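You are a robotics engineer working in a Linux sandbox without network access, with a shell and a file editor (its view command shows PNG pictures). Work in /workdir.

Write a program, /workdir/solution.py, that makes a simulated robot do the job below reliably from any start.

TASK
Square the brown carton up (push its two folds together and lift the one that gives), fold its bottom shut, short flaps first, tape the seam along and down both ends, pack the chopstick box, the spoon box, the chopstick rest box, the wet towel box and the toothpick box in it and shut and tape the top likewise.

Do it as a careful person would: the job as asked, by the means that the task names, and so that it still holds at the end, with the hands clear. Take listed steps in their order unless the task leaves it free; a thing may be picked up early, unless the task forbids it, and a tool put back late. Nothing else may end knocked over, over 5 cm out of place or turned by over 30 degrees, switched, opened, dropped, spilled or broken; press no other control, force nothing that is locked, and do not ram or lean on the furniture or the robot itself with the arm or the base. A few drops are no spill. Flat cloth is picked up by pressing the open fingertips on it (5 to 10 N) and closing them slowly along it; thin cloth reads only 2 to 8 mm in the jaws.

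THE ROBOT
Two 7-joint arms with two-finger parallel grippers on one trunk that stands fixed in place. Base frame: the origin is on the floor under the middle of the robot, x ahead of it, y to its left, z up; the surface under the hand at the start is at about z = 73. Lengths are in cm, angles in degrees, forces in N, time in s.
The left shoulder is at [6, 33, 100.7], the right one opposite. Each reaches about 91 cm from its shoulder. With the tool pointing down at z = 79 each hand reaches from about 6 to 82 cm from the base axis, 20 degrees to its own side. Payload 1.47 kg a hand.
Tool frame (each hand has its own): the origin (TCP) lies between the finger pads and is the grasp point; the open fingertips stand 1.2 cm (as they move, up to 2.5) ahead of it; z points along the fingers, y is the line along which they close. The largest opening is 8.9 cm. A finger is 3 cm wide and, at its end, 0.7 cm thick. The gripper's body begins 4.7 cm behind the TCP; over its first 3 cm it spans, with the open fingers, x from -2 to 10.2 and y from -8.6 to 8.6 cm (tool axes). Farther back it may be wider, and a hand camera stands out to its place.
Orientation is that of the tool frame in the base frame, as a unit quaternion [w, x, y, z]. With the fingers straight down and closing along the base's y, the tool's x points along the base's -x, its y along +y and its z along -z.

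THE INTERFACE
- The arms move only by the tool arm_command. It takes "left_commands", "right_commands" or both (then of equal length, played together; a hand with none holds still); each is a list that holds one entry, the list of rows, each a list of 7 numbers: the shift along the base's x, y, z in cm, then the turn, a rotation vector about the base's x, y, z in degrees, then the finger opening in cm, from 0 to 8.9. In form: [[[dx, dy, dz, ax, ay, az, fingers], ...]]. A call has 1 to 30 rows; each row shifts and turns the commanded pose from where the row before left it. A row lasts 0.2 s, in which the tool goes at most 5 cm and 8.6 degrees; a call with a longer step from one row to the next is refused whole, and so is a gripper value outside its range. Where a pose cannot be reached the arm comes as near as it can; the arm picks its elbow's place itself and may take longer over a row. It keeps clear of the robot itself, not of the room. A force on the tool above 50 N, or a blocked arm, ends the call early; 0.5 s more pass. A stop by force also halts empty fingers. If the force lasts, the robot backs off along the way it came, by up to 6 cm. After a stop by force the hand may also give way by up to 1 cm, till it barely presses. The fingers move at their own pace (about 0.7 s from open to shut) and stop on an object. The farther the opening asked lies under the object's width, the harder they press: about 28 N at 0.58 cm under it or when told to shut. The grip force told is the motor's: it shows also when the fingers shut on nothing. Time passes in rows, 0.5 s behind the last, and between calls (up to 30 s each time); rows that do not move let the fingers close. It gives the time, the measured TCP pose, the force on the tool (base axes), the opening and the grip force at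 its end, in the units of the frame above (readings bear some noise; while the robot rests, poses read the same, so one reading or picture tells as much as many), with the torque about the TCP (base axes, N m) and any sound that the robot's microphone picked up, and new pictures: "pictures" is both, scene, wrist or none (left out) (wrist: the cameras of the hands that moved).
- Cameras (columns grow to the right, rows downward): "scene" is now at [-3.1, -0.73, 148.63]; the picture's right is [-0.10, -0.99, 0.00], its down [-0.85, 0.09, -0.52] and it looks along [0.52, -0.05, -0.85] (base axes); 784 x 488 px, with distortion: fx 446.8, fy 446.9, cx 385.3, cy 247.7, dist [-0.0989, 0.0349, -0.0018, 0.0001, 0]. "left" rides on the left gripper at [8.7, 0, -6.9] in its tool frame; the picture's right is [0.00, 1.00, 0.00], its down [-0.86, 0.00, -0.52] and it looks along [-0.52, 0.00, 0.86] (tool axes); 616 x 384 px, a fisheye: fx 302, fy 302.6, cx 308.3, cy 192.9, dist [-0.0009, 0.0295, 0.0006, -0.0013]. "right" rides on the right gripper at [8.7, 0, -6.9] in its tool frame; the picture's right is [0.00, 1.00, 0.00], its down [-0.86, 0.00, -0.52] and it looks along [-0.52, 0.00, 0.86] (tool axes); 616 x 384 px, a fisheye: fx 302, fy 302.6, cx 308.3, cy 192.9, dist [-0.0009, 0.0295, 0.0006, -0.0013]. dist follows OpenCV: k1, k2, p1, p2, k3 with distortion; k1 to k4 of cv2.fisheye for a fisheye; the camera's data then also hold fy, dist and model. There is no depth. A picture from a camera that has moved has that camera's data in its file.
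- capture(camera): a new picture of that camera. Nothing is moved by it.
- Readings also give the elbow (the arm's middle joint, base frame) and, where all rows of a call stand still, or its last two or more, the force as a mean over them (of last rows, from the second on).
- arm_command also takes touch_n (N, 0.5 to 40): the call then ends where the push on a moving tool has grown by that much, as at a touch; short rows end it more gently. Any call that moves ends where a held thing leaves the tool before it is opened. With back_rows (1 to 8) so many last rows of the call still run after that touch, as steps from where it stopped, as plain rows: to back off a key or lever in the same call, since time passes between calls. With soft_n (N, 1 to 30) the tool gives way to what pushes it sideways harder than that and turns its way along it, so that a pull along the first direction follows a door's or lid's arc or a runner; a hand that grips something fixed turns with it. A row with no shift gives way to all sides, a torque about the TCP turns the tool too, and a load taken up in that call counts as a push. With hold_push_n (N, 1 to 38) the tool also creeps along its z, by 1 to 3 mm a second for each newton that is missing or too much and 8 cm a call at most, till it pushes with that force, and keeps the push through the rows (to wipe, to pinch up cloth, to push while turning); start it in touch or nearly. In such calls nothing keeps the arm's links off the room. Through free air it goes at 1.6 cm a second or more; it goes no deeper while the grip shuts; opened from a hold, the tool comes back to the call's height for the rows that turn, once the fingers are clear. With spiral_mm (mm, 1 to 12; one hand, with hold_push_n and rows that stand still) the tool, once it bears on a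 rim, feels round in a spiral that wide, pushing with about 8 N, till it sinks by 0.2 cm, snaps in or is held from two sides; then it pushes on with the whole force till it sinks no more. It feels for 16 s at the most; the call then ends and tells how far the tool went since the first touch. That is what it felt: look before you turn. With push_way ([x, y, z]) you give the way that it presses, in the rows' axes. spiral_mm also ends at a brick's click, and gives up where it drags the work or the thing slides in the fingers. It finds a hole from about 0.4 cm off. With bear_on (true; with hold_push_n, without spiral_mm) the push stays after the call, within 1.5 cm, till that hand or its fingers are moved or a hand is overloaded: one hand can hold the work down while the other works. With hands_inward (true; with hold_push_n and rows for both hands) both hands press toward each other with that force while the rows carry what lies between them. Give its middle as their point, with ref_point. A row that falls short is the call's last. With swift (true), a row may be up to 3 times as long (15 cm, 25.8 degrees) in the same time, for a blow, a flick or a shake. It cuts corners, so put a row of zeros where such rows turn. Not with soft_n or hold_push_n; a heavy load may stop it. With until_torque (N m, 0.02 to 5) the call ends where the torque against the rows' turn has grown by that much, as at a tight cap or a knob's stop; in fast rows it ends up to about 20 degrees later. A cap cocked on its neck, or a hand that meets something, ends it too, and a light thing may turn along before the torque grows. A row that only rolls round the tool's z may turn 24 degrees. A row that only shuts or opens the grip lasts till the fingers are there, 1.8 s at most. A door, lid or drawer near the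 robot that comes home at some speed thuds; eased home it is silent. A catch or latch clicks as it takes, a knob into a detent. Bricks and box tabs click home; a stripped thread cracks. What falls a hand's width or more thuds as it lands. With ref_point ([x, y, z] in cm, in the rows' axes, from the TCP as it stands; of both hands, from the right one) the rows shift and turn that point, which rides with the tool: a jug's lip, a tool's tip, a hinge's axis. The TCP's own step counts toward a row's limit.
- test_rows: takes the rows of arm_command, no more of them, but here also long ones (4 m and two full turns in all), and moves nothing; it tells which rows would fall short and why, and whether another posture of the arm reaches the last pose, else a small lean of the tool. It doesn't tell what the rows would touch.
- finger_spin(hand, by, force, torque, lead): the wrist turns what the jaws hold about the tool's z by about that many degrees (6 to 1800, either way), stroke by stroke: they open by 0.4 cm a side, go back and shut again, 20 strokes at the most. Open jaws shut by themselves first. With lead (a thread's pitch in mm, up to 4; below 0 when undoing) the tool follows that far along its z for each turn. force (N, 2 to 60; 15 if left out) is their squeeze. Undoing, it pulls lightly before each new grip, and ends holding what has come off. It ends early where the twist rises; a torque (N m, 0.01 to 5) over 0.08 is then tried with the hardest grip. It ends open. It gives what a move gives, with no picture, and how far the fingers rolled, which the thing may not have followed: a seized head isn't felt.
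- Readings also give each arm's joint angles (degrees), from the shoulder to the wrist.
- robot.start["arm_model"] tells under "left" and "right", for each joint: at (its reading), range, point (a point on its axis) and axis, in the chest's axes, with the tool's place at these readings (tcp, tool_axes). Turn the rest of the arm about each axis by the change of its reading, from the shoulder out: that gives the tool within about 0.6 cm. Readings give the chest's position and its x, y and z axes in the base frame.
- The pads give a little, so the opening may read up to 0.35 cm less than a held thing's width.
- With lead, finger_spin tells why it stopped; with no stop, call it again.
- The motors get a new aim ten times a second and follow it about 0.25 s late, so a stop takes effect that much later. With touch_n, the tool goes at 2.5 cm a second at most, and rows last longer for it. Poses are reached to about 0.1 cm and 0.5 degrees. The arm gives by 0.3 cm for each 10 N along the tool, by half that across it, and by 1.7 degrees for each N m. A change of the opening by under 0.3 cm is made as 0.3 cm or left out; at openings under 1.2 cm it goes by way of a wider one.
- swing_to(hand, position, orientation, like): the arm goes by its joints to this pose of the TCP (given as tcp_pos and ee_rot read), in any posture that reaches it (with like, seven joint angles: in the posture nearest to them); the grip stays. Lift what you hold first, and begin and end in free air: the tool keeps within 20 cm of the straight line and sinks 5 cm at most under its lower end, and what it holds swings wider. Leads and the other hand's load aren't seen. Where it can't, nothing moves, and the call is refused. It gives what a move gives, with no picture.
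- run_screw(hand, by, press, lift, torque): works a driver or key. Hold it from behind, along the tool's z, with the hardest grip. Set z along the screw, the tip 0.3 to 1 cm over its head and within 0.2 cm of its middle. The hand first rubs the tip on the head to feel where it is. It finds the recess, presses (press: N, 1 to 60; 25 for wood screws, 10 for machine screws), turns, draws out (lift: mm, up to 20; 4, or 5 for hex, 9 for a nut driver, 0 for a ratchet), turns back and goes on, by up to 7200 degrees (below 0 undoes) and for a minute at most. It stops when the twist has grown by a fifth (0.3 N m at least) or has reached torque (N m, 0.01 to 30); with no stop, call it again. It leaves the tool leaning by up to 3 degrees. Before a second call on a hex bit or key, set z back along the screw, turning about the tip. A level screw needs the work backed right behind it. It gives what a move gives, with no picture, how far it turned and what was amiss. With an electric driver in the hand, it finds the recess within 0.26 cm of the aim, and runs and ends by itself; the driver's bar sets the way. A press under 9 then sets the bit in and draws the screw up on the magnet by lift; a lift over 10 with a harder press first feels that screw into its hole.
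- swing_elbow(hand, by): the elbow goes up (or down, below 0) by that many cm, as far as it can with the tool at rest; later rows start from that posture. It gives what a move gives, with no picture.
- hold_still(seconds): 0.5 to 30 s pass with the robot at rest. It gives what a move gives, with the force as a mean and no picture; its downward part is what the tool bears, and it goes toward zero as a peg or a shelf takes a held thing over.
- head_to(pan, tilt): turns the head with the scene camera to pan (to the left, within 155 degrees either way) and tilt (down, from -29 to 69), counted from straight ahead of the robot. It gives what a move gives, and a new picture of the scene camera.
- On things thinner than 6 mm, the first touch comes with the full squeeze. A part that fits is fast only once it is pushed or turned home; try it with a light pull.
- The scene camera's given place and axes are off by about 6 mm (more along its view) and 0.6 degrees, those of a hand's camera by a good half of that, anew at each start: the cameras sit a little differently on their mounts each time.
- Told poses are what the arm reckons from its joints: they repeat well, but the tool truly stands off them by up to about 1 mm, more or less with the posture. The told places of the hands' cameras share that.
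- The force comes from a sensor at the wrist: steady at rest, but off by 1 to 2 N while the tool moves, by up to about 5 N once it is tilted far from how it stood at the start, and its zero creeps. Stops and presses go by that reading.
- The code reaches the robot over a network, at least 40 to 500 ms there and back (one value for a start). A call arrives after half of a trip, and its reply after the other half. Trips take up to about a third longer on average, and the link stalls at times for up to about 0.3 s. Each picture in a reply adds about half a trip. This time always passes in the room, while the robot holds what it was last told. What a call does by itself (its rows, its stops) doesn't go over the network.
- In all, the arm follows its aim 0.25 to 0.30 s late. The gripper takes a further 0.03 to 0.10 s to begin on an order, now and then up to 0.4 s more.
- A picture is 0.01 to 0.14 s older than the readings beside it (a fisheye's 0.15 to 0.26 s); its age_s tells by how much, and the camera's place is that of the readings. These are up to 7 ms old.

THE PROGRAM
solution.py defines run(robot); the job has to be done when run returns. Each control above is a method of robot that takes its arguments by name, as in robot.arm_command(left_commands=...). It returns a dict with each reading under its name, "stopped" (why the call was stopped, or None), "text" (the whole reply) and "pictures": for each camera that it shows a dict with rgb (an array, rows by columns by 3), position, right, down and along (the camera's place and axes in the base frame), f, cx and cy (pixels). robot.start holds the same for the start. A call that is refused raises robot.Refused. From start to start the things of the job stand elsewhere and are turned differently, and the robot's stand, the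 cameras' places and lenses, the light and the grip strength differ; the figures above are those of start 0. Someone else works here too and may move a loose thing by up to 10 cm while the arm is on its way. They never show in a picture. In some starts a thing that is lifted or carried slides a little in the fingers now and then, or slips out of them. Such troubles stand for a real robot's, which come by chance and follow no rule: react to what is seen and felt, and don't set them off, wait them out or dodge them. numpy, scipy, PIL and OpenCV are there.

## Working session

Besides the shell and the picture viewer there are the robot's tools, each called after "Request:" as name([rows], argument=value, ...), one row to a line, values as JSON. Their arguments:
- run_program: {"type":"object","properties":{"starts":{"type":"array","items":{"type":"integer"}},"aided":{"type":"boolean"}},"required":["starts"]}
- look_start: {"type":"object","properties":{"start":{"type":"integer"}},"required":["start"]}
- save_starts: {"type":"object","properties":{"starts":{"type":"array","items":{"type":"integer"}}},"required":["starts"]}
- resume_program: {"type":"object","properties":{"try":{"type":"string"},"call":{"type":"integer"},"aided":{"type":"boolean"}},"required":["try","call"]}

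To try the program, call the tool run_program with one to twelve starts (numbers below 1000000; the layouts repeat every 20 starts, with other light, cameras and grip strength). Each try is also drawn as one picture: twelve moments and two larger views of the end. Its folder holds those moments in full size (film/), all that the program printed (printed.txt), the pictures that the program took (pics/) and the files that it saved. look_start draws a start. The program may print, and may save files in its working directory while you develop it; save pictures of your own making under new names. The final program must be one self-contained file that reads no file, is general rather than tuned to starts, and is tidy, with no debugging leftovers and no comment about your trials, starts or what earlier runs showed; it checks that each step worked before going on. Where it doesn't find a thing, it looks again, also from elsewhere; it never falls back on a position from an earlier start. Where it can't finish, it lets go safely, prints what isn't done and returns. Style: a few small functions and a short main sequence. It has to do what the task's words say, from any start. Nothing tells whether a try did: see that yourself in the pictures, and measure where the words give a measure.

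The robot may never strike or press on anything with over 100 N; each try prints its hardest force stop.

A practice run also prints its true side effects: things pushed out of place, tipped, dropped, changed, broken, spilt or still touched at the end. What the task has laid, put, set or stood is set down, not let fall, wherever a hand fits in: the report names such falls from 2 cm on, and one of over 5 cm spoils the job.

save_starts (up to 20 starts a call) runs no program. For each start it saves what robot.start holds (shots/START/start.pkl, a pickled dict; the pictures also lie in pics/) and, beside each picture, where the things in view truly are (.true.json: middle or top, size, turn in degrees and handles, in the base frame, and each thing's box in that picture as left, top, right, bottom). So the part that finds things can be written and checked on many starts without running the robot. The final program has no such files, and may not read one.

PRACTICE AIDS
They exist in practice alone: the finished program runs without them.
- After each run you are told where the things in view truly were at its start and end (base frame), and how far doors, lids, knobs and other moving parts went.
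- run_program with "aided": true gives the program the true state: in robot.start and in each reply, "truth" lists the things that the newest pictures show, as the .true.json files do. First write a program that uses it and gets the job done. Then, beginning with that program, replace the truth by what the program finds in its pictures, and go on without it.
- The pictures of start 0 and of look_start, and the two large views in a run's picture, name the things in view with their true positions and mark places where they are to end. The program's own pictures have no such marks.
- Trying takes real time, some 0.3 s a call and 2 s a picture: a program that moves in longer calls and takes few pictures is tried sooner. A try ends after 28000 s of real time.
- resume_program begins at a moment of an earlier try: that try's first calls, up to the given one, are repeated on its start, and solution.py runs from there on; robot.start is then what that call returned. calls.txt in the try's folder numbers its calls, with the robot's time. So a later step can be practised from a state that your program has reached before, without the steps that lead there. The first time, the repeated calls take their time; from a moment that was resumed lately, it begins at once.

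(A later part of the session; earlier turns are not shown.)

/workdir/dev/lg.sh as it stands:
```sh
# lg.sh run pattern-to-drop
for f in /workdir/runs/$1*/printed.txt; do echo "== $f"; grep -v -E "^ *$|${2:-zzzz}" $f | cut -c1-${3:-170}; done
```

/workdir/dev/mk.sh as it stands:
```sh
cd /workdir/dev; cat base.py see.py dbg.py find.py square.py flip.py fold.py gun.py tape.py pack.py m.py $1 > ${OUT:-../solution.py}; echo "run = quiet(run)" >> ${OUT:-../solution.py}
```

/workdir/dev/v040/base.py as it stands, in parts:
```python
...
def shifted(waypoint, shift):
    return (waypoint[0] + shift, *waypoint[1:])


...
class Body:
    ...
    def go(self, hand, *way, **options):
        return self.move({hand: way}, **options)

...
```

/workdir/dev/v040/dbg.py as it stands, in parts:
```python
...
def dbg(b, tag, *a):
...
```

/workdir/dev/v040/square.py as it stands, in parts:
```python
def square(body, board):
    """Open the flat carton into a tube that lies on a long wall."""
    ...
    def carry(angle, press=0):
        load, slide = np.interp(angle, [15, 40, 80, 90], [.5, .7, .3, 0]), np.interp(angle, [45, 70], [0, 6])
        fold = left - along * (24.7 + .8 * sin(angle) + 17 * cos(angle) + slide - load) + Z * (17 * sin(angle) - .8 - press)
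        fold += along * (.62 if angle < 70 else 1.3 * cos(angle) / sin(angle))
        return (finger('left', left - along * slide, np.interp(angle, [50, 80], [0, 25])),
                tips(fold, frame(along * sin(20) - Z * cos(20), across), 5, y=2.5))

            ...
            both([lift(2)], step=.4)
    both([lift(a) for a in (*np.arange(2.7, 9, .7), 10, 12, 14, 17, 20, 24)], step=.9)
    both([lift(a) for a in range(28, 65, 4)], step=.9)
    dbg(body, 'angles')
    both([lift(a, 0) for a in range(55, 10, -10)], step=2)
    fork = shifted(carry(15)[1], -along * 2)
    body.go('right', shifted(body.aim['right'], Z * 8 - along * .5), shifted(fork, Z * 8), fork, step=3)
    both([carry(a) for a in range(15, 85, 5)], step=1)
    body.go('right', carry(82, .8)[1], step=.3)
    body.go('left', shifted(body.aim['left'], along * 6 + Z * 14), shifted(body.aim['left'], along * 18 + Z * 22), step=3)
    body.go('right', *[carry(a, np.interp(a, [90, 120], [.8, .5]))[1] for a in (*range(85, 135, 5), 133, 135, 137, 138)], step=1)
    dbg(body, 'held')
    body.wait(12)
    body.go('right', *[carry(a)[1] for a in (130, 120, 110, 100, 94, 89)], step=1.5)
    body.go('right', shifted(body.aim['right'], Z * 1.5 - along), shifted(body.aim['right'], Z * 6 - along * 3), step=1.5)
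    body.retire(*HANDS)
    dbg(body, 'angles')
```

```bash
cd /workdir && python3 - <<'EOF'
p='/workdir/dev/square.py'; s=open(p).read()
s=s.replace("""    body.go('right', carry(82, .8)[1], step=.3)
    body.go('left', shifted(body.aim['left'], along * 6 + Z * 14), shifted(body.aim['left'], along * 18 + Z * 22), step=3)
    body.go('right', *[carry(a, np.interp(a, [90, 120], [.8, .5]))[1] for a in (*range(85, 135, 5), 133, 135, 137, 138)], step=1)
""","""    body.go('right', carry(82, .8)[1], step=.3)
    dbg(body, 'fork')
    press = .8 + body.press('right', -Z, 10, most=1)
    dbg(body, 'fork')
    body.go('left', shifted(body.aim['left'], along * 6 + Z * 14), shifted(body.aim['left'], along * 18 + Z * 22), step=3)
    dbg(body, 'fork')
    body.go('right', *[carry(a, press - np.interp(a, [90, 120], [0, .3]))[1] for a in (*range(85, 135, 5), 133, 135, 137, 138)], step=1)
""")
open(p,'w').write(s)
open('/workdir/dev/x_sq.py','w').write('''

_steps = steps
def steps(board, home):
    return _steps(board, home)[:1]
def calibrate(body, gun):
    return gun
''')
EOF
grep -h -E ' held ' runs/040_start*/printed.txt runs/036_start*/printed.txt | cut -c1-120; grep -h -B1 -E ' held ' runs/040_start*/printed.txt | grep both | cut -c1-120
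```

```text
  102 STOP stopped in row 4 (right hand): the held thing left the tool; the commanded pose is now the
  112 STOP stopped in row 3 (right hand): the held thing left the tool; the commanded pose is now the
   89 STOP stopped in row 10 (right hand): the held thing left the tool; the commanded pose is now th
   92 held l[45.2 32.4 98.6]F[0 0 0]w0.0 r[46.2  0.7 87.6]F[-3 -6 12]w5.1
  319 STOP stopped in row 30 (right hand): the held thing left the tool; the commanded pose is now th
seal: stopped in row 30 (right hand): the held thing left the tool; the commanded pose is now the measured one
  440 STOP stopped in row 4 (left hand): the held thing left the tool; the commanded pose is now the 
  773 STOP stopped in row 4 (left hand): the held thing left the tool; the commanded pose is now the 
  101 held l[40.1 32.6 98.5]F[0 0 0]w0.0 r[40.5  0.7 87.7]F[-4 -8 16]w5.1
  352 STOP stopped in row 3 (left hand): the held thing left the tool; the commanded pose is now the 
 1024 STOP stopped in row 3 (left hand): the held thing left the tool; the commanded pose is now the 
  104 held l[40.8 40.8 98.6]F[1 0 0]w0.0 r[41.7  9.  87.7]F[ -4 -10  15]w5.2
  118 STOP stopped in row 3 (right hand): the held thing left the tool; the commanded pose is now the
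  348 STOP stopped in row 3 (left hand): the held thing left the tool; the commanded pose is now the 
   89 STOP stopped in row 16 (right hand): the held thing left the tool; the commanded pose is now th
   92 held l[46.4 48.1 98.5]F[1 0 0]w0.0 r[46.6 16.2 87.7]F[-2 -6 10]w5.1
  105 STOP stopped in row 3 (right hand): the held thing left the tool; the commanded pose is now the
  324 STOP stopped in row 3 (left hand): the held thing left the tool; the commanded pose is now the 
  939 STOP stopped in row 3 (left hand): the held thing left the tool; the commanded pose is now the 
  104 held l[41.6 32.6 98.5]F[ 0 -1  0]w0.0 r[41.4  0.6 87.7]F[-5 -9 15]w5.2
  119 STOP stopped in row 3 (right hand): the held thing left the tool; the commanded pose is now the
  370 STOP stopped in row 3 (left hand): the held thing left the tool; the commanded pose is now the 
 1102 STOP stopped in row 3 (left hand): the held thing left the tool; the commanded pose is now the 
   96 held l[41.3 35.9 98.5]F[0 0 0]w0.0 r[42.1  4.  87.7]F[-5 -9 16]w5.2
  110 STOP stopped in row 3 (right hand): the held thing left the tool; the commanded pose is now the
  337 STOP stopped in row 3 (left hand): the held thing left the tool; the commanded pose is now the 
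  562 STOP stopped in row 4 (right hand): the held thing left the tool; the commanded pose is now the
pack: stopped in row 4 (right hand): the held thing left the tool; the commanded pose is now the measured one
 1055 STOP stopped in row 3 (left hand): the held thing left the tool; the commanded pose is now the 
   86 held l[41.6 24.7 98.4]F[0 0 0]w0.0 r[41.6 -7.3 87.7]F[ -7 -10  18]w5.2
   99 STOP stopped in row 3 (right hand): the held thing left the tool; the commanded pose is now the
  306 STOP stopped in row 3 (left hand): the held thing left the tool; the commanded pose is now the 
  910 STOP stopped in row 3 (left hand): the held thing left the tool; the commanded pose is now the 
   90 held l[45.1 48.2 98.6]F[ 0 -1  0]w0.0 r[46.1 16.4 87.7]F[-4 -7 12]w5.1
  104 STOP stopped in row 3 (right hand): the held thing left the tool; the commanded pose is now the
  318 STOP stopped in row 3 (left hand): the held thing left the tool; the commanded pose is now the 
  700 STOP stopped in row 14 (left hand): the held thing left the tool; the commanded pose is now the
pack: stopped in row 14 (left hand): the held thing left the tool; the commanded pose is now the measured one
 1045 STOP stopped in row 3 (left hand): the held thing left the tool; the commanded pose is now the 
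   91 STOP stopped in row 11 (right hand): the held thing left the tool; the commanded pose is now th
   94 held l[45.9 40.9 98.6]F[0 0 0]w0.0 r[46.4  9.1 87.7]F[-3 -6 11]w5.1
  326 STOP stopped in row 3 (left hand): the held thing left the tool; the commanded pose is now the 
  961 STOP stopped in row 3 (left hand): the held thing left the tool; the commanded pose is now the 
   90 STOP stopped in row 14 (right hand): the held thing left the tool; the commanded pose is now th
   93 held l[36.4 40.5 98.5]F[1 1 0]w0.0 r[36.7  8.7 87.7]F[-3 -7 12]w5.1
  107 STOP stopped in row 3 (right hand): the held thing left the tool; the commanded pose is now the
  316 STOP stopped in row 3 (left hand): the held thing left the tool; the commanded pose is now the 
  920 STOP stopped in row 3 (left hand): the held thing left the tool; the commanded pose is now the 
   92 held l[37.3 23.4 98.5]F[0 0 0]w0.0 r[37.  -8.6 87.6]F[ -6 -10  16]w5.2
  106 STOP stopped in row 3 (right hand): the held thing left the tool; the commanded pose is now the
  323 STOP stopped in row 3 (left hand): the held thing left the tool; the commanded pose is now the 
  988 STOP stopped in row 3 (left hand): the held thing left the tool; the commanded pose is now the 
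   91 STOP stopped in row 9 (right hand): the held thing left the tool; the commanded pose is now the
   95 held l[40.6 37.5 98.5]F[0 0 0]w0.0 r[41.   5.8 87.7]F[-4 -7 14]w5.1
  106 STOP stopped in row 3 (right hand): the held thing left the tool; the commanded pose is now the
  342 STOP stopped in row 3 (left hand): the held thing left the tool; the commanded pose is now the 
 1056 STOP stopped in row 3 (left hand): the held thing left the tool; the commanded pose is now the 
   86 STOP stopped in row 16 (right hand): the held thing left the tool; the commanded pose is now th
   89 held l[37.  23.3 98.4]F[0 0 0]w0.0 r[37.1 -8.7 87.7]F[ -6 -11  17]w5.2
  100 STOP stopped in row 3 (right hand): the held thing left the tool; the commanded pose is now the
  315 STOP stopped in row 3 (left hand): the held thing left the tool; the commanded pose is now the 
  644 STOP stopped in row 4 (left hand): the held thing left the tool; the commanded pose is now the 
TROUBLE pack: stopped in row 4 (left hand): the held thing left the tool; the commanded pose is now the measured one
  977 STOP stopped in row 3 (left hand): the held thing left the tool; the commanded pose is now the 
   96 STOP stopped in row 20 (right hand): the held thing left the tool; the commanded pose is now th
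   98 held l[40.2 31.3 98.5]F[0 0 0]w0.0 r[41.2 -0.6 87.7]F[ -6 -10  15]w5.2
  108 STOP stopped in row 3 (right hand): the held thing left the tool; the commanded pose is now the
  324 STOP stopped in row 3 (left hand): the held thing left the tool; the commanded pose is now the 
  955 STOP stopped in row 3 (left hand): the held thing left the tool; the commanded pose is now the 
   95 STOP stopped in row 9 (right hand): the held thing left the tool; the commanded pose is now the
   99 held l[62.6 37.8 98.5]F[0 0 0]w0.0 r[62.6  5.9 87.7]F[-5 -6 12]w5.1
  109 STOP stopped in row 3 (right hand): the held thing left the tool; the commanded pose is now the
  336 STOP stopped in row 3 (left hand): the held thing left the tool; the commanded pose is now the 
  623 STOP stopped in row 11 (left hand): the held thing left the tool; the commanded pose is now the
TROUBLE pack: stopped in row 11 (left hand): the held thing left the tool; the commanded pose is now the measured one
 1084 STOP stopped in row 3 (left hand): the held thing left the tool; the commanded pose is now the 
   89 held l[34.6 39.3 98.6]F[0 0 0]w0.0 r[35.1  7.5 87.7]F[-3 -8 15]w5.1
  100 STOP stopped in row 3 (right hand): the held thing left the tool; the commanded pose is now the
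  312 STOP stopped in row 3 (left hand): the held thing left the tool; the commanded pose is now the 
  900 STOP stopped in row 3 (left hand): the held thing left the tool; the commanded pose is now the 
   82 STOP stopped in row 16 (right hand): the held thing left the tool; the commanded pose is now th
   84 held l[37.2 36.2 98.5]F[0 0 0]w0.0 r[37.1  4.5 87.7]F[-2 -9 15]w5.2
   95 STOP stopped in row 3 (right hand): the held thing left the tool; the commanded pose is now the
  273 STOP stopped in row 8 (right hand): the held thing left the tool; the commanded pose is now the
  276 STOP stopped in row 3 (left hand): the held thing left the tool; the commanded pose is now the 
TROUBLE seal: stopped in row 8 (right hand): the held thing left the tool; the commanded pose is now the measured one
  335 STOP stopped in row 3 (left hand): the held thing left the tool; the commanded pose is now the 
  388 STOP stopped in row 4 (left hand): the held thing left the tool; the commanded pose is now the 
  437 STOP stopped in row 4 (left hand): the held thing left the tool; the commanded pose is now the 
  487 STOP stopped in row 4 (left hand): the held thing left the tool; the commanded pose is now the 
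  536 STOP stopped in row 4 (left hand): the held thing left the tool; the commanded pose is now the 
  587 STOP stopped in row 4 (left hand): the held thing left the tool; the commanded pose is now the 
  637 STOP stopped in row 3 (left hand): the held thing left the tool; the commanded pose is now the 
   96 STOP stopped in row 17 (right hand): the held thing left the tool; the commanded pose is now th
   99 held l[36.4 44.  98.4]F[0 0 0]w0.0 r[37.1 12.3 87.7]F[-3 -8 13]w5.1
  110 STOP stopped in row 3 (right hand): the held thing left the tool; the commanded pose is now the
  347 STOP stopped in row 3 (left hand): the held thing left the tool; the commanded pose is now the 
 1012 STOP stopped in row 3 (left hand): the held thing left the tool; the commanded pose is now the 
   89 STOP stopped in row 15 (right hand): the held thing left the tool; the commanded pose is now th
   92 held l[42.  24.9 98.5]F[0 0 0]w0.0 r[41.8 -7.1 87.7]F[-5 -8 14]w5.2
  102 STOP stopped in row 3 (right hand): the held thing left the tool; the commanded pose is now the
  332 STOP stopped in row 3 (left hand): the held thing left the tool; the commanded pose is now the 
  683 STOP stopped in row 7 (left hand): the held thing left the tool; the commanded pose is now the 
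TROUBLE pack: stopped in row 7 (left hand): the held thing left the tool; the commanded pose is now the measured one
 1024 STOP stopped in row 3 (left hand): the held thing left the tool; the commanded pose is now the 
   83 STOP stopped in row 16 (right hand): the held thing left the tool; the commanded pose is now th
   85 held l[36.4 36.1 98.4]F[0 0 0]w0.0 r[36.4  4.2 87.7]F[ -4 -10  16]w5.2
   96 STOP stopped in row 3 (right hand): the held thing left the tool; the commanded pose is now the
  299 STOP stopped in row 3 (left hand): the held thing left the tool; the commanded pose is now the 
  902 STOP stopped in row 3 (left hand): the held thing left the tool; the commanded pose is now the 
  952 STOP stopped in row 17 (right hand): the held thing left the tool; the commanded pose is now th
   95 STOP stopped in row 13 (right hand): the held thing left the tool; the commanded pose is now th
   98 held l[61.2 40.7 98.3]F[0 0 0]w0.0 r[61.5  8.8 87.7]F[-5 -6 13]w5.1
  109 STOP stopped in row 3 (right hand): the held thing left the tool; the commanded pose is now the
   87 STOP stopped in row 10 (right hand): the held thing left the tool; the commanded pose is now th
   91 held l[36.9 23.1 98.5]F[ 0 -1  0]w0.0 r[37.2 -8.7 87.6]F[-3 -8 14]w5.1
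  102 STOP stopped in row 3 (right hand): the held thing left the tool; the commanded pose is now the
  321 STOP stopped in row 3 (left hand): the held thing left the tool; the commanded pose is now the 
  954 STOP stopped in row 3 (left hand): the held thing left the tool; the commanded pose is now the 
   86 STOP stopped in row 18 (right hand): the held thing left the tool; the commanded pose is now th
   88 held l[41.5 30.9 98.6]F[0 0 1]w0.0 r[42.  -1.1 87.8]F[-5 -9 14]w5.2
   99 STOP stopped in row 3 (right hand): the held thing left the tool; the commanded pose is now the
  322 STOP stopped in row 3 (left hand): the held thing left the tool; the commanded pose is now the 
  984 STOP stopped in row 3 (left hand): the held thing left the tool; the commanded pose is now the 
   98 both l[62.5 19.8 76.7]F[0 3 0]w0.0 r[62.4 -7.9 93. ]F[ 0 -2  0]w5.1
   82 both l[45.7 14.5 76.6]F[0 2 0]w0.0 r[ 46.4 -13.1  93. ]F[ 0 -2  1]w5.0
   91 both l[40.2 14.6 76.5]F[0 2 0]w0.0 r[ 40.4 -13.   92.8]F[ 0 -2  2]w4.9
   94 both l[41.3 22.8 76.5]F[0 1 0]w0.0 r[41.9 -4.7 92.9]F[ 1 -2  0]w5.0
   82 both l[46.5 30.1 76.6]F[1 2 0]w0.0 r[46.5  2.4 93. ]F[ 0 -2  1]w5.1
   94 both l[41.5 14.6 76.6]F[0 1 0]w0.0 r[ 41.2 -12.9  92.9]F[ 0 -2  0]w5.0
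   86 both l[41.8 18.  76.6]F[0 1 0]w0.0 r[42.4 -9.6 92.9]F[ 0 -2  0]w5.0
   76 both l[41.7  6.8 76.4]F[0 2 1]w0.0 r[ 41.6 -20.9  92.8]F[ 0 -2  0]w5.0
   81 both l[45.7 30.3 76.6]F[0 0 1]w0.0 r[46.5  2.6 92.9]F[ 0 -2  0]w5.0
   84 both l[46.1 23.  76.6]F[ 0  3 -1]w0.0 r[46.5 -4.6 93. ]F[ 0 -2  1]w5.1
   83 both l[36.6 22.5 76.6]F[0 3 0]w0.0 r[36.8 -5.1 92.9]F[ 0 -2  1]w5.1
   83 both l[37.2  5.4 76.5]F[0 1 0]w0.0 r[ 36.9 -22.2  92.9]F[ 0 -2  0]w5.0
```

```bash
cd /workdir && sh dev/mk.sh x_sq.py && python3 -c "import ast;ast.parse(open('/workdir/solution.py').read())"
```

```text
(no output)
```

Request:
run_program(starts=[41,21,38,46,43,54], aided=true)

```text
start 41: the program ran to its end; ended at 120 s after 45 calls; force stops 0; side effects: none; picture: runs/041_start41/film.png
truly, at the start (base frame, cm): chopstick box middle [70.1, -44.4, 75.3], turned 146.0 degrees; brown carton inside top [61.0, 10.6, 82.6], turned -90.0 degrees; spoon box middle [54.4, 33.6, 75.6], turned -88.0 degrees; chopstick rest box middle [62.4, 33.1, 75.3], turned -93.0 degrees; wet towel box middle [70.4, 33.5, 75.6], turned -89.0 degrees; toothpick box middle [78.6, 37.1, 75.4], turned -168.0 degrees; brown carton back bottom flap middle [56.0, -6.4, 75.0], turned to 0.0 degrees (shut 90.0, open 0.0); brown carton right bottom flap middle [56.3, -9.9, 74.3], turned to -0.0 degrees (shut 90.0, open 0.0); brown carton front bottom flap middle [56.1, 10.6, 74.0], turned to 0.0 degrees (shut 90.0, open 0.0); brown carton back wall middle [65.3, -6.4, 75.0], turned to 178.0 degrees (shut 90.0, open 0.0); brown carton left bottom flap middle [56.5, 14.1, 74.7], turned to 0.0 degrees (shut 90.0, open 0.0); teal prep board middle [65.9, 1.0, 73.4], turned -90.0 degrees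; brown carton left wall middle [65.5, 14.1, 74.7], turned to 2.0 degrees (shut 90.0, open 0.0); brown carton back top flap middle [74.7, -6.5, 75.0], turned to 0.0 degrees (shut 90.0, open 0.0); red tape gun middle [65.5, -28.4, 76.7], turned 0.0 degrees; brown carton front top flap middle [74.9, 10.5, 74.0], turned to 0.0 degrees (shut 90.0, open 0.0)
truly, at the end (base frame, cm): brown carton middle [65.6, 5.9, 74.0], turned -92.0 degrees; chopstick box middle [70.1, -44.4, 75.3], turned 146.0 degrees; brown carton inside top [61.1, 6.1, 82.6], turned -92.0 degrees; spoon box middle [54.4, 33.6, 75.6], turned -88.0 degrees; chopstick rest box middle [62.4, 33.1, 75.3], turned -93.0 degrees; wet towel box middle [70.4, 33.5, 75.6], turned -89.0 degrees; toothpick box middle [78.6, 37.1, 75.4], turned -168.0 degrees; brown carton back bottom flap middle [56.3, 7.4, 91.3], turned to 0.0 degrees (shut 90.0, open 0.0)
truly, parts that move: brown carton back bottom flap turns from 90 (shut) to 0 (open) degrees: 0 at the start, 0 to 0 on the way, 0 at the end; brown carton right bottom flap turns from 90 (shut) to 0 (open) degrees: -0 at the start, -0 to -0 on the way, -0 at the end; brown carton front bottom flap turns from 90 (shut) to 0 (open) degrees: 0 at the start, 0 to 0.7 on the way, 0.7 at the end; brown carton back wall turns from 90 (shut) to 0 (open) degrees: 178 at the start, 45 to 178 on the way, 86.2 at the end; brown carton left bottom flap turns from 90 (shut) to 0 (open) degrees: 0 at the start, 0 to 0 on the way, 0 at the end; brown carton left wall turns from 90 (shut) to 0 (open) degrees: 2 at the start, 2 to 135 on the way, 93.8 at the end; brown carton back top flap turns from 90 (shut) to 0 (open) degrees: 0 at the start, 0 to 0 on the way, 0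 at the end; brown carton front top flap turns from 90 (shut) to 0 (open) degrees: 0 at the start, 0 to 0.1 on the way, 0.1 at the end

start 21: the program ran to its end; ended at 103 s after 45 calls; force stops 0; side effects: none; picture: runs/041_start21/film.png
truly, at the start (base frame, cm): brown carton middle [65.5, 10.5, 74.0], turned -90.0 degrees; chopstick box middle [70.1, -44.4, 75.3], turned 146.0 degrees; brown carton inside top [61.0, 10.6, 82.6], turned -90.0 degrees; spoon box middle [54.4, 33.6, 75.6], turned -88.0 degrees; chopstick rest box middle [62.4, 33.1, 75.3], turned -93.0 degrees; wet towel box middle [70.4, 33.5, 75.6], turned -89.0 degrees; toothpick box middle [78.6, 37.1, 75.4], turned -168.0 degrees; brown carton back bottom flap middle [56.0, -6.4, 75.0], turned to 0.0 degrees (shut 90.0, open 0.0); brown carton right bottom flap middle [56.3, -9.9, 74.3], turned to -0.0 degrees (shut 90.0, open 0.0); brown carton back wall middle [65.3, -6.4, 75.0], turned to 178.0 degrees (shut 90.0, open 0.0); brown carton left bottom flap middle [56.5, 14.1, 74.7], turned to 0.0 degrees (shut 90.0, open 0.0); brown carton front bottom flap middle [56.1, 10.6, 74.0], turned to 0.0 degrees (shut 90.0, open 0.0); teal prep board middle [65.9, 1.0, 73.4], turned -90.0 degrees; brown carton left wall middle [65.5, 14.1, 74.7], turned to 2.0 degrees (shut 90.0, open 0.0); brown carton back top flap middle [74.7, -6.5, 75.0], turned to 0.0 degrees (shut 90.0, open 0.0); red tape gun middle [65.5, -28.4, 76.7], turned 0.0 degrees
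truly, at the end (base frame, cm): brown carton middle [65.9, 6.5, 74.0], turned -92.0 degrees; chopstick box middle [70.1, -44.4, 75.3], turned 146.0 degrees; brown carton inside top [61.4, 6.7, 82.6], turned -92.0 degrees; spoon box middle [54.4, 33.6, 75.6], turned -88.0 degrees; chopstick rest box middle [62.4, 33.1, 75.3], turned -93.0 degrees; wet towel box middle [70.4, 33.5, 75.6], turned -89.0 degrees; toothpick box middle [78.6, 37.1, 75.4], turned -168.0 degrees; brown carton back bottom flap middle [56.6, 8.0, 91.3], turned to 0.0 degrees (shut 90.0, open 0.0)
truly, parts that move: brown carton back bottom flap turns from 90 (shut) to 0 (open) degrees: 0 at the start, 0 to 0 on the way, 0 at the end; brown carton right bottom flap turns from 90 (shut) to 0 (open) degrees: -0 at the start, -0 to -0 on the way, -0 at the end; brown carton back wall turns from 90 (shut) to 0 (open) degrees: 178 at the start, 45 to 178 on the way, 86.3 at the end; brown carton left bottom flap turns from 90 (shut) to 0 (open) degrees: 0 at the start, 0 to 0 on the way, 0 at the end; brown carton front bottom flap turns from 90 (shut) to 0 (open) degrees: 0 at the start, 0 to 1 on the way, 0.9 at the end; brown carton left wall turns from 90 (shut) to 0 (open) degrees: 2 at the start, 2 to 135 on the way, 93.7 at the end; brown carton back top flap turns from 90 (shut) to 0 (open) degrees: 0 at the start, 0 to 0 on the way, 0 at the end; brown carton front top flap turns from 90 (shut) to 0 (open) degrees: 0 at the start, 0 to 0 on the way, 0 at the end

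start 38: the program ran to its end; ended at 103 s after 45 calls; force stops 0; side effects: none; picture: runs/041_start38/film.png
truly, at the start (base frame, cm): chopstick box middle [70.1, -42.5, 75.2], turned 5.0 degrees; brown carton inside top [59.9, 13.7, 82.6], turned -90.0 degrees; spoon box middle [53.3, 36.7, 75.6], turned -88.0 degrees; chopstick rest box middle [61.3, 36.2, 75.3], turned -93.0 degrees; wet towel box middle [69.3, 36.6, 75.6], turned -89.0 degrees; toothpick box middle [77.3, 38.9, 75.4], turned 167.0 degrees; brown carton back bottom flap middle [54.9, -3.3, 75.0], turned to 0.0 degrees (shut 90.0, open 0.0); brown carton right bottom flap middle [55.2, -6.8, 74.3], turned to -0.0 degrees (shut 90.0, open 0.0); brown carton back wall middle [64.3, -3.3, 75.0], turned to 178.0 degrees (shut 90.0, open 0.0); brown carton front bottom flap middle [55.0, 13.7, 74.0], turned to 0.0 degrees (shut 90.0, open 0.0); teal prep board middle [64.8, 4.1, 73.4], turned -90.0 degrees; brown carton left bottom flap middle [55.4, 17.2, 74.7], turned to 0.0 degrees (shut 90.0, open 0.0); brown carton back top flap middle [73.6, -3.4, 75.0], turned to 0.0 degrees (shut 90.0, open 0.0); red tape gun middle [64.4, -25.3, 76.7], turned 0.0 degrees; brown carton left wall middle [64.4, 17.2, 74.7], turned to 2.0 degrees (shut 90.0, open 0.0); brown carton front top flap middle [73.8, 13.6, 74.0], turned to 0.0 degrees (shut 90.0, open 0.0)
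truly, at the end (base frame, cm): brown carton middle [64.7, 8.9, 74.0], turned -91.0 degrees; chopstick box middle [70.1, -42.5, 75.2], turned 5.0 degrees; brown carton inside top [60.3, 9.0, 82.6], turned -91.0 degrees; spoon box middle [53.3, 36.7, 75.6], turned -88.0 degrees; chopstick rest box middle [61.3, 36.2, 75.3], turned -93.0 degrees; wet towel box middle [69.3, 36.6, 75.6], turned -89.0 degrees; toothpick box middle [77.3, 38.9, 75.4], turned 167.0 degrees; brown carton back bottom flap middle [55.4, 10.2, 91.3], turned to 0.0 degrees (shut 90.0, open 0.0)
truly, parts that move: brown carton back bottom flap turns from 90 (shut) to 0 (open) degrees: 0 at the start, 0 to 0 on the way, 0 at the end; brown carton right bottom flap turns from 90 (shut) to 0 (open) degrees: -0 at the start, -0 to -0 on the way, -0 at the end; brown carton back wall turns from 90 (shut) to 0 (open) degrees: 178 at the start, 45 to 178 on the way, 86.3 at the end; brown carton front bottom flap turns from 90 (shut) to 0 (open) degrees: 0 at the start, 0 to 0.6 on the way, 0.6 at the end; brown carton left bottom flap turns from 90 (shut) to 0 (open) degrees: 0 at the start, 0 to 0 on the way, 0 at the end; brown carton back top flap turns from 90 (shut) to 0 (open) degrees: 0 at the start, 0 to 0 on the way, 0 at the end; brown carton left wall turns from 90 (shut) to 0 (open) degrees: 2 at the start, 2 to 135 on the way, 93.7 at the end; brown carton front top flap turns from 90 (shut) to 0 (open) degrees: 0 at the start, 0 to 0.1 on the way, 0.1 at the end

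start 46: the program ran to its end; ended at 103 s after 43 calls; force stops 0; side effects: none; picture: runs/041_start46/film.png
truly, at the start (base frame, cm): brown carton middle [49.4, 21.0, 74.0], turned -90.0 degrees; chopstick box middle [58.1, -32.1, 75.3], turned 169.0 degrees; brown carton inside top [44.9, 21.0, 82.6], turned -90.0 degrees; spoon box middle [34.9, 48.2, 75.6], turned 82.0 degrees; chopstick rest box middle [46.6, 51.3, 75.3], turned -176.0 degrees; wet towel box middle [66.3, 50.3, 75.6], turned 169.0 degrees; toothpick box middle [64.2, 39.1, 75.4], turned -149.0 degrees; brown carton back wall middle [49.3, 4.0, 75.0], turned to 178.0 degrees (shut 90.0, open 0.0); brown carton back bottom flap middle [39.9, 4.1, 75.0], turned to 0.0 degrees (shut 90.0, open 0.0); brown carton back top flap middle [58.7, 4.0, 75.0], turned to 0.0 degrees (shut 90.0, open 0.0); teal prep board middle [49.8, 11.5, 73.4], turned -90.0 degrees; red tape gun middle [49.5, -18.0, 76.7], turned 0.0 degrees; brown carton front bottom flap middle [40.0, 21.1, 74.0], turned to 0.0 degrees (shut 90.0, open 0.0); brown carton left wall middle [49.4, 24.5, 74.7], turned to 2.0 degrees (shut 90.0, open 0.0); brown carton left bottom flap middle [40.4, 24.6, 74.7], turned to 0.0 degrees (shut 90.0, open 0.0); brown carton front top flap middle [58.8, 21.0, 74.0], turned to 0.0 degrees (shut 90.0, open 0.0)
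truly, at the end (base frame, cm): brown carton middle [49.7, 16.4, 74.0], turned -90.0 degrees; chopstick box middle [58.1, -32.1, 75.3], turned 169.0 degrees; brown carton inside top [45.2, 16.4, 82.6], turned -90.0 degrees; spoon box middle [34.9, 48.2, 75.6], turned 82.0 degrees; chopstick rest box middle [46.6, 51.3, 75.3], turned -176.0 degrees; wet towel box middle [66.3, 50.3, 75.6], turned 169.0 degrees; toothpick box middle [64.2, 39.1, 75.4], turned -149.0 degrees; brown carton back bottom flap middle [40.3, 17.5, 91.3], turned to 0.0 degrees (shut 90.0, open 0.0); brown carton back wall middle [49.7, 17.5, 91.3], turned to 86.3 degrees (shut 90.0, open 0.0); brown carton left bottom flap middle [40.7, 29.1, 82.6], turned to 0.0 degrees (shut 90.0, open 0.0); brown carton back top flap middle [59.1, 17.5, 91.3], turned to 0.0 degrees (shut 90.0, open 0.0); brown carton left wall middle [49.7, 29.1, 82.6], turned to 93.7 degrees (shut 90.0, open 0.0); brown carton right bottom flap middle [40.7, 4.7, 82.6], turned to 0.0 degrees (shut 90.0, open 0.0)
truly, parts that move: brown carton back wall turns from 90 (shut) to 0 (open) degrees: 178 at the start, 45 to 178 on the way, 86.3 at the end; brown carton back bottom flap turns from 90 (shut) to 0 (open) degrees: 0 at the start, 0 to 0 on the way, 0 at the end; brown carton back top flap turns from 90 (shut) to 0 (open) degrees: 0 at the start, 0 to 0 on the way, 0 at the end; brown carton front bottom flap turns from 90 (shut) to 0 (open) degrees: 0 at the start, 0 to 0.3 on the way, 0.3 at the end; brown carton left wall turns from 90 (shut) to 0 (open) degrees: 2 at the start, 2 to 135 on the way, 93.7 at the end; brown carton left bottom flap turns from 90 (shut) to 0 (open) degrees: 0 at the start, 0 to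 0 on the way, 0 at the end; brown carton front top flap turns from 90 (shut) to 0 (open) degrees: 0 at the start, 0 to 0 on the way, 0 at the end; brown carton left top flap turns from 90 (shut) to 0 (open) degrees: 0 at the start, 0 to 0 on the way, 0 at the end

start 43: the program ran to its end; ended at 97 s after 41 calls; force stops 0; side effects: none; picture: runs/041_start43/film.png
truly, at the start (base frame, cm): brown carton middle [48.9, 5.4, 74.0], turned -89.0 degrees; chopstick box middle [50.2, -46.1, 75.3], turned 1.0 degrees; brown carton inside top [44.5, 5.4, 82.6], turned -89.0 degrees; spoon box middle [37.3, 28.3, 75.6], turned -87.0 degrees; chopstick rest box middle [45.3, 27.9, 75.3], turned -92.0 degrees; wet towel box middle [54.6, 37.0, 75.6], turned 97.0 degrees; toothpick box middle [64.3, 28.9, 75.4], turned 99.0 degrees; brown carton back wall middle [49.2, -11.6, 75.0], turned to 178.0 degrees (shut 90.0, open 0.0); brown carton back bottom flap middle [39.8, -11.7, 75.0], turned to 0.0 degrees (shut 90.0, open 0.0); teal prep board middle [49.6, -4.1, 73.4], turned -89.0 degrees; brown carton back top flap middle [58.6, -11.4, 75.0], turned to 0.0 degrees (shut 90.0, open 0.0); brown carton front bottom flap middle [39.6, 5.3, 74.0], turned to 0.0 degrees (shut 90.0, open 0.0); brown carton left wall middle [48.9, 8.9, 74.7], turned to 2.0 degrees (shut 90.0, open 0.0); brown carton left bottom flap middle [39.9, 8.8, 74.7], turned to 0.0 degrees (shut 90.0, open 0.0); brown carton front top flap middle [58.3, 5.6, 74.0], turned to 0.0 degrees (shut 90.0, open 0.0); brown carton left top flap middle [57.9, 9.1, 74.7], turned to 0.0 degrees (shut 90.0, open 0.0)
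truly, at the end (base frame, cm): brown carton middle [49.3, 0.8, 74.0], turned -89.0 degrees; chopstick box middle [50.2, -46.1, 75.3], turned 1.0 degrees; brown carton inside top [44.8, 0.7, 82.6], turned -89.0 degrees; spoon box middle [37.3, 28.3, 75.6], turned -87.0 degrees; chopstick rest box middle [45.3, 27.9, 75.3], turned -92.0 degrees; wet towel box middle [54.6, 37.0, 75.6], turned 97.0 degrees; toothpick box middle [64.3, 28.9, 75.4], turned 99.0 degrees; brown carton back bottom flap middle [39.9, 1.7, 91.3], turned to 0.0 degrees (shut 90.0, open 0.0); brown carton left bottom flap middle [40.1, 13.4, 82.6], turned to 0.0 degrees (shut 90.0, open 0.0); brown carton back wall middle [49.3, 1.8, 91.3], turned to 86.4 degrees (shut 90.0, open 0.0); brown carton right bottom flap middle [40.4, -11.0, 82.6], turned to -0.0 degrees (shut 90.0, open 0.0); brown carton left wall middle [49.1, 13.5, 82.6], turned to 93.6 degrees (shut 90.0, open 0.0); brown carton right wall middle [49.4, -10.9, 82.7], turned to 93.6 degrees (shut 90.0, open 0.0)
truly, parts that move: brown carton back wall turns from 90 (shut) to 0 (open) degrees: 178 at the start, 45 to 178 on the way, 86.4 at the end; brown carton back bottom flap turns from 90 (shut) to 0 (open) degrees: 0 at the start, 0 to 0 on the way, 0 at the end; brown carton back top flap turns from 90 (shut) to 0 (open) degrees: 0 at the start, 0 to 0 on the way, 0 at the end; brown carton front bottom flap turns from 90 (shut) to 0 (open) degrees: 0 at the start, 0 to 0.4 on the way, 0.4 at the end; brown carton left wall turns from 90 (shut) to 0 (open) degrees: 2 at the start, 2 to 135 on the way, 93.6 at the end; brown carton left bottom flap turns from 90 (shut) to 0 (open) degrees: 0 at the start, 0 to 0 on the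 way, 0 at the end; brown carton front top flap turns from 90 (shut) to 0 (open) degrees: 0 at the start, 0 to 0.1 on the way, 0.1 at the end; brown carton left top flap turns from 90 (shut) to 0 (open) degrees: 0 at the start, 0 to 0 on the way, 0 at the end

start 54: the program ran to its end; ended at 103 s after 44 calls; force stops 0; side effects: none; picture: runs/041_start54/film.png
truly, at the start (base frame, cm): brown carton middle [48.9, 21.1, 74.0], turned -89.0 degrees; chopstick box middle [59.1, -34.8, 75.2], turned 176.0 degrees; brown carton inside top [44.4, 21.0, 82.6], turned -89.0 degrees; spoon box middle [37.1, 43.8, 75.6], turned -87.0 degrees; chopstick rest box middle [45.1, 43.5, 75.3], turned -92.0 degrees; wet towel box middle [53.1, 44.2, 75.6], turned -88.0 degrees; toothpick box middle [61.9, 37.0, 75.4], turned -17.0 degrees; brown carton back wall middle [49.3, 4.1, 75.0], turned to 178.0 degrees (shut 90.0, open 0.0); brown carton back bottom flap middle [39.9, 3.9, 75.0], turned to 0.0 degrees (shut 90.0, open 0.0); brown carton back top flap middle [58.6, 4.3, 75.0], turned to 0.0 degrees (shut 90.0, open 0.0); red tape gun middle [50.1, -17.9, 76.7], turned 1.0 degrees; brown carton left wall middle [48.8, 24.6, 74.7], turned to 2.0 degrees (shut 90.0, open 0.0); teal prep board middle [49.6, 11.6, 73.4], turned -89.0 degrees; brown carton left bottom flap middle [39.8, 24.4, 74.7], turned to 0.0 degrees (shut 90.0, open 0.0); brown carton left top flap middle [57.8, 24.8, 74.7], turned to 0.0 degrees (shut 90.0, open 0.0); brown carton front bottom flap middle [39.5, 20.8, 74.0], turned to 0.0 degrees (shut 90.0, open 0.0)
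truly, at the end (base frame, cm): brown carton middle [49.2, 16.8, 74.0], turned -90.0 degrees; chopstick box middle [59.1, -34.8, 75.2], turned 176.0 degrees; brown carton inside top [44.8, 16.8, 82.6], turned -90.0 degrees; spoon box middle [37.1, 43.8, 75.6], turned -87.0 degrees; chopstick rest box middle [45.1, 43.5, 75.3], turned -92.0 degrees; wet towel box middle [53.1, 44.2, 75.6], turned -88.0 degrees; toothpick box middle [62.0, 37.4, 75.4], turned -15.0 degrees; brown carton back bottom flap middle [39.8, 17.9, 91.3], turned to 0.0 degrees (shut 90.0, open 0.0); brown carton back wall middle [49.2, 17.9, 91.3], turned to 86.3 degrees (shut 90.0, open 0.0); brown carton left bottom flap middle [40.3, 29.6, 82.6], turned to 0.0 degrees (shut 90.0, open 0.0); brown carton back top flap middle [58.6, 17.9, 91.3], turned to 0.0 degrees (shut 90.0, open 0.0); brown carton left wall middle [49.3, 29.5, 82.6], turned to 93.7 degrees (shut 90.0, open 0.0); brown carton right bottom flap middle [40.2, 5.2, 82.6], turned to 0.0 degrees (shut 90.0, open 0.0); brown carton right wall middle [49.2, 5.2, 82.7], turned to 93.7 degrees (shut 90.0, open 0.0)
truly, parts that move: brown carton back wall turns from 90 (shut) to 0 (open) degrees: 178 at the start, 45 to 178 on the way, 86.3 at the end; brown carton back bottom flap turns from 90 (shut) to 0 (open) degrees: 0 at the start, 0 to 0 on the way, 0 at the end; brown carton back top flap turns from 90 (shut) to 0 (open) degrees: 0 at the start, 0 to 0 on the way, 0 at the end; brown carton left wall turns from 90 (shut) to 0 (open) degrees: 2 at the start, 2 to 135 on the way, 93.7 at the end; brown carton left bottom flap turns from 90 (shut) to 0 (open) degrees: 0 at the start, 0 to 0 on the way, 0 at the end; brown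 carton left top flap turns from 90 (shut) to 0 (open) degrees: 0 at the start, 0 to 0 on the way, 0 at the end; brown carton front bottom flap turns from 90 (shut) to 0 (open) degrees: 0 at the start, 0 to 0.5 on the way, 0.5 at the end; brown carton front top flap turns from 90 (shut) to 0 (open) degrees: 0 at the start, 0 to 0 on the way, 0 at the end
```

```bash
cd /workdir && grep -h -E ' (fork|press|held) [lr]' runs/041_start*/printed.txt | cut -c1-110 | sed -E 's/l\[[^]]*\]F\[[^]]*\]w0.0//'
```

```text
   70 fork  r[62.6 -6.9 92.4]F[-2 -3  4]w5.1
   72 press right 10 [8.8 0.5]
   72 fork  r[62.6 -6.8 92.4]F[-2 -4  9]w5.1
   75 fork  r[62.6 -6.8 92.4]F[-1 -2  8]w5.1
   81 held  r[62.8  6.5 87.6]F[-5 -5 15]w5.1
   69 fork  r[61.9 -4.2 92.4]F[-3 -4  8]w5.1
   72 press right 10 [9.3 0.2]
   72 fork  r[61.9 -4.3 92.5]F[-2 -4  9]w5.1
   75 fork  r[61.9 -4.2 92.5]F[-1 -3  9]w5.1
   81 held  r[61.8  9.  87.7]F[-7 -8 15]w5.2
   81 fork  r[62.2 -7.5 92.5]F[-1 -3  3]w5.0
   85 press right 10 [9.3 0.5]
   85 fork  r[62.2 -7.4 92.4]F[-2 -5  9]w5.1
   88 fork  r[62.2 -7.4 92.4]F[-1 -3  8]w5.1
   95 held  r[62.4  5.9 87.7]F[-6 -7 14]w5.2
   66 fork  r[ 46.5 -12.8  92.4]F[ 0 -4  3]w5.0
   67 press right 10 [9.  0.3]
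   67 fork  r[ 46.5 -12.7  92.4]F[-2 -5  9]w5.1
   70 fork  r[ 46.6 -12.6  92.4]F[-1 -3  9]w5.1
   76 held  r[46.2  0.6 87.6]F[-5 -8 17]w5.1
   70 fork  r[46.8  2.9 92.4]F[ 0 -3  3]w5.2
   71 press right 10 [9.4 0.4]
   71 fork  r[46.8  2.9 92.4]F[-2 -4  9]w5.2
   74 fork  r[46.8  3.  92.4]F[ 0 -3  8]w5.2
   81 held  r[46.8 16.2 87.7]F[-3 -7 14]w5.1
   70 fork  r[46.7  3.3 92.5]F[ 0 -5  4]w5.1
   72 press right 10 [9.7 0.4]
   72 fork  r[46.7  3.4 92.4]F[-2 -5 10]w5.1
   75 fork  r[46.7  3.5 92.4]F[-1 -3  9]w5.1
   82 held  r[46.3 16.6 87.7]F[ -5 -11  17]w5.2
```

```bash
cd /workdir && sh dev/lg.sh 040_start43 'both|squeeze|swing|board |press|find ' 170 | sed -n '12,62p' | cut -c1-150
```

```text
  135 bare carton 0.0
  152 down 0.42 l[53.1 15.2 89. ]F[ 0  2 -1]w3.0 r[ 53.4 -15.2  88.8]F[ 1 -2 -1]w2.9
  165 survey STANDING [53.1  0. ] 1.3 q 0.67 err None
  178 bare carton 0.0
  235 spot 0.92 on its back [ 47.  -35.   73.8] 0 truth None
  243 survey HALF_SHUT [52.9 -0.6] 1.3 q 0.82 err None
  267 survey HALF_SHUT [53.3 -0.6] 1.1 q 0.75 err None
  276 survey GUN [ 46.  -35.2] 1.7 q 0.54 err None
  279 bare tape gun 0.0
  291 grip 26.8 l[53.2  6.9 94.4]F[ 0  0 19]w8.3 r[ 46.7 -35.1  76.8]F[-2 -1  4]w2.2
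  307 slide [-2.   0.  -1.9] l[53.2  6.9 94.4]F[ 0  0 19]w8.3 r[ 53.8 -27.9 101.8]F[ 0 -3  4]w2.2
  319 STOP stopped in row 30 (right hand): the held thing left the tool; the commanded pose is now th
seal: stopped in row 30 (right hand): the held thing left the tool; the commanded pose is now the measured one
  323 spot 0.6 on its back [ 56.  -21.   73.8] 104 truth None
  333 spot 0.74 on its back [ 55.  -21.   73.8] 100 truth None
  346 spot 0.79 on its back [ 55.  -21.   73.8] 104 truth None
  380 shifted 13.89 r[ 46.5 -35.3  89.7]F[-3  1 -1]w2.2
  386 spot 0.64 on its back [ 46.5 -40.   73.8] 8 truth None
  399 survey HALF_SHUT [52.4 -1.4] -1.8 q 0.76 err None
  424 survey HALF_SHUT [52.9 -1.5] -2.0 q 0.75 err None
  432 survey GUN [ 45.7 -40.1] 8.3 q 0.55 err None
  434 bare tape gun 0.0
seal: something is in the way of the handle
  440 STOP stopped in row 4 (left hand): the held thing left the tool; the commanded pose is now the 
  444 spot 0.64 on its back [ 46.5 -40.   73.8] 8 truth None
  460 survey HALF_SHUT [52.7 -1.4] -2.1 q 0.75 err None
  488 survey HALF_SHUT [53.  -1.5] -2.4 q 0.76 err None
  496 survey GUN [ 45.7 -40.2] 8.1 q 0.54 err None
  498 bare tape gun 0.0
seal: something is in the way of the handle
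  504 spot 0.56 on its back [ 47.  -40.   73.8] 8 truth None
  516 spot 0.8 on its back [ 46.  -40.   73.8] 8 truth None
  527 spot 0.79 on its back [ 46.  -40.   73.8] 8 truth None
  544 survey HALF_SHUT [52.9 -1.6] -2.6 q 0.76 err None
  567 survey HALF_SHUT [53.4 -1. ] -0.9 q 0.71 err None
  575 survey GUN [ 45.7 -40.2] 8.2 q 0.57 err None
  578 bare tape gun 0.0
seal: something is in the way of the handle
  586 spot 0.64 on its back [ 46.5 -40.   73.8] 8 truth None
  600 survey HALF_SHUT [53.3 -0.8] -0.9 q 0.76 err None
  630 survey HALF_SHUT [53.7 -0.9] -1.1 q 0.76 err None
  639 survey GUN [ 45.7 -40.2] 8.3 q 0.55 err None
  641 bare tape gun 0.0
seal: something is in the way of the handle
  649 spot 0.64 on its back [ 46.5 -40.   73.8] 8 truth None
  664 survey HALF_SHUT [53.5 -0.7] -1.3 q 0.75 err None
  692 survey HALF_SHUT [53.8 -0.9] -1.4 q 0.76 err None
  701 survey GUN [ 45.7 -40.2] 8.1 q 0.53 err None
  703 bare tape gun 0.0
seal: something is in the way of the handle
  712 spot 0.64 on its back [ 46.5 -40.   73.8] 8 truth None
```

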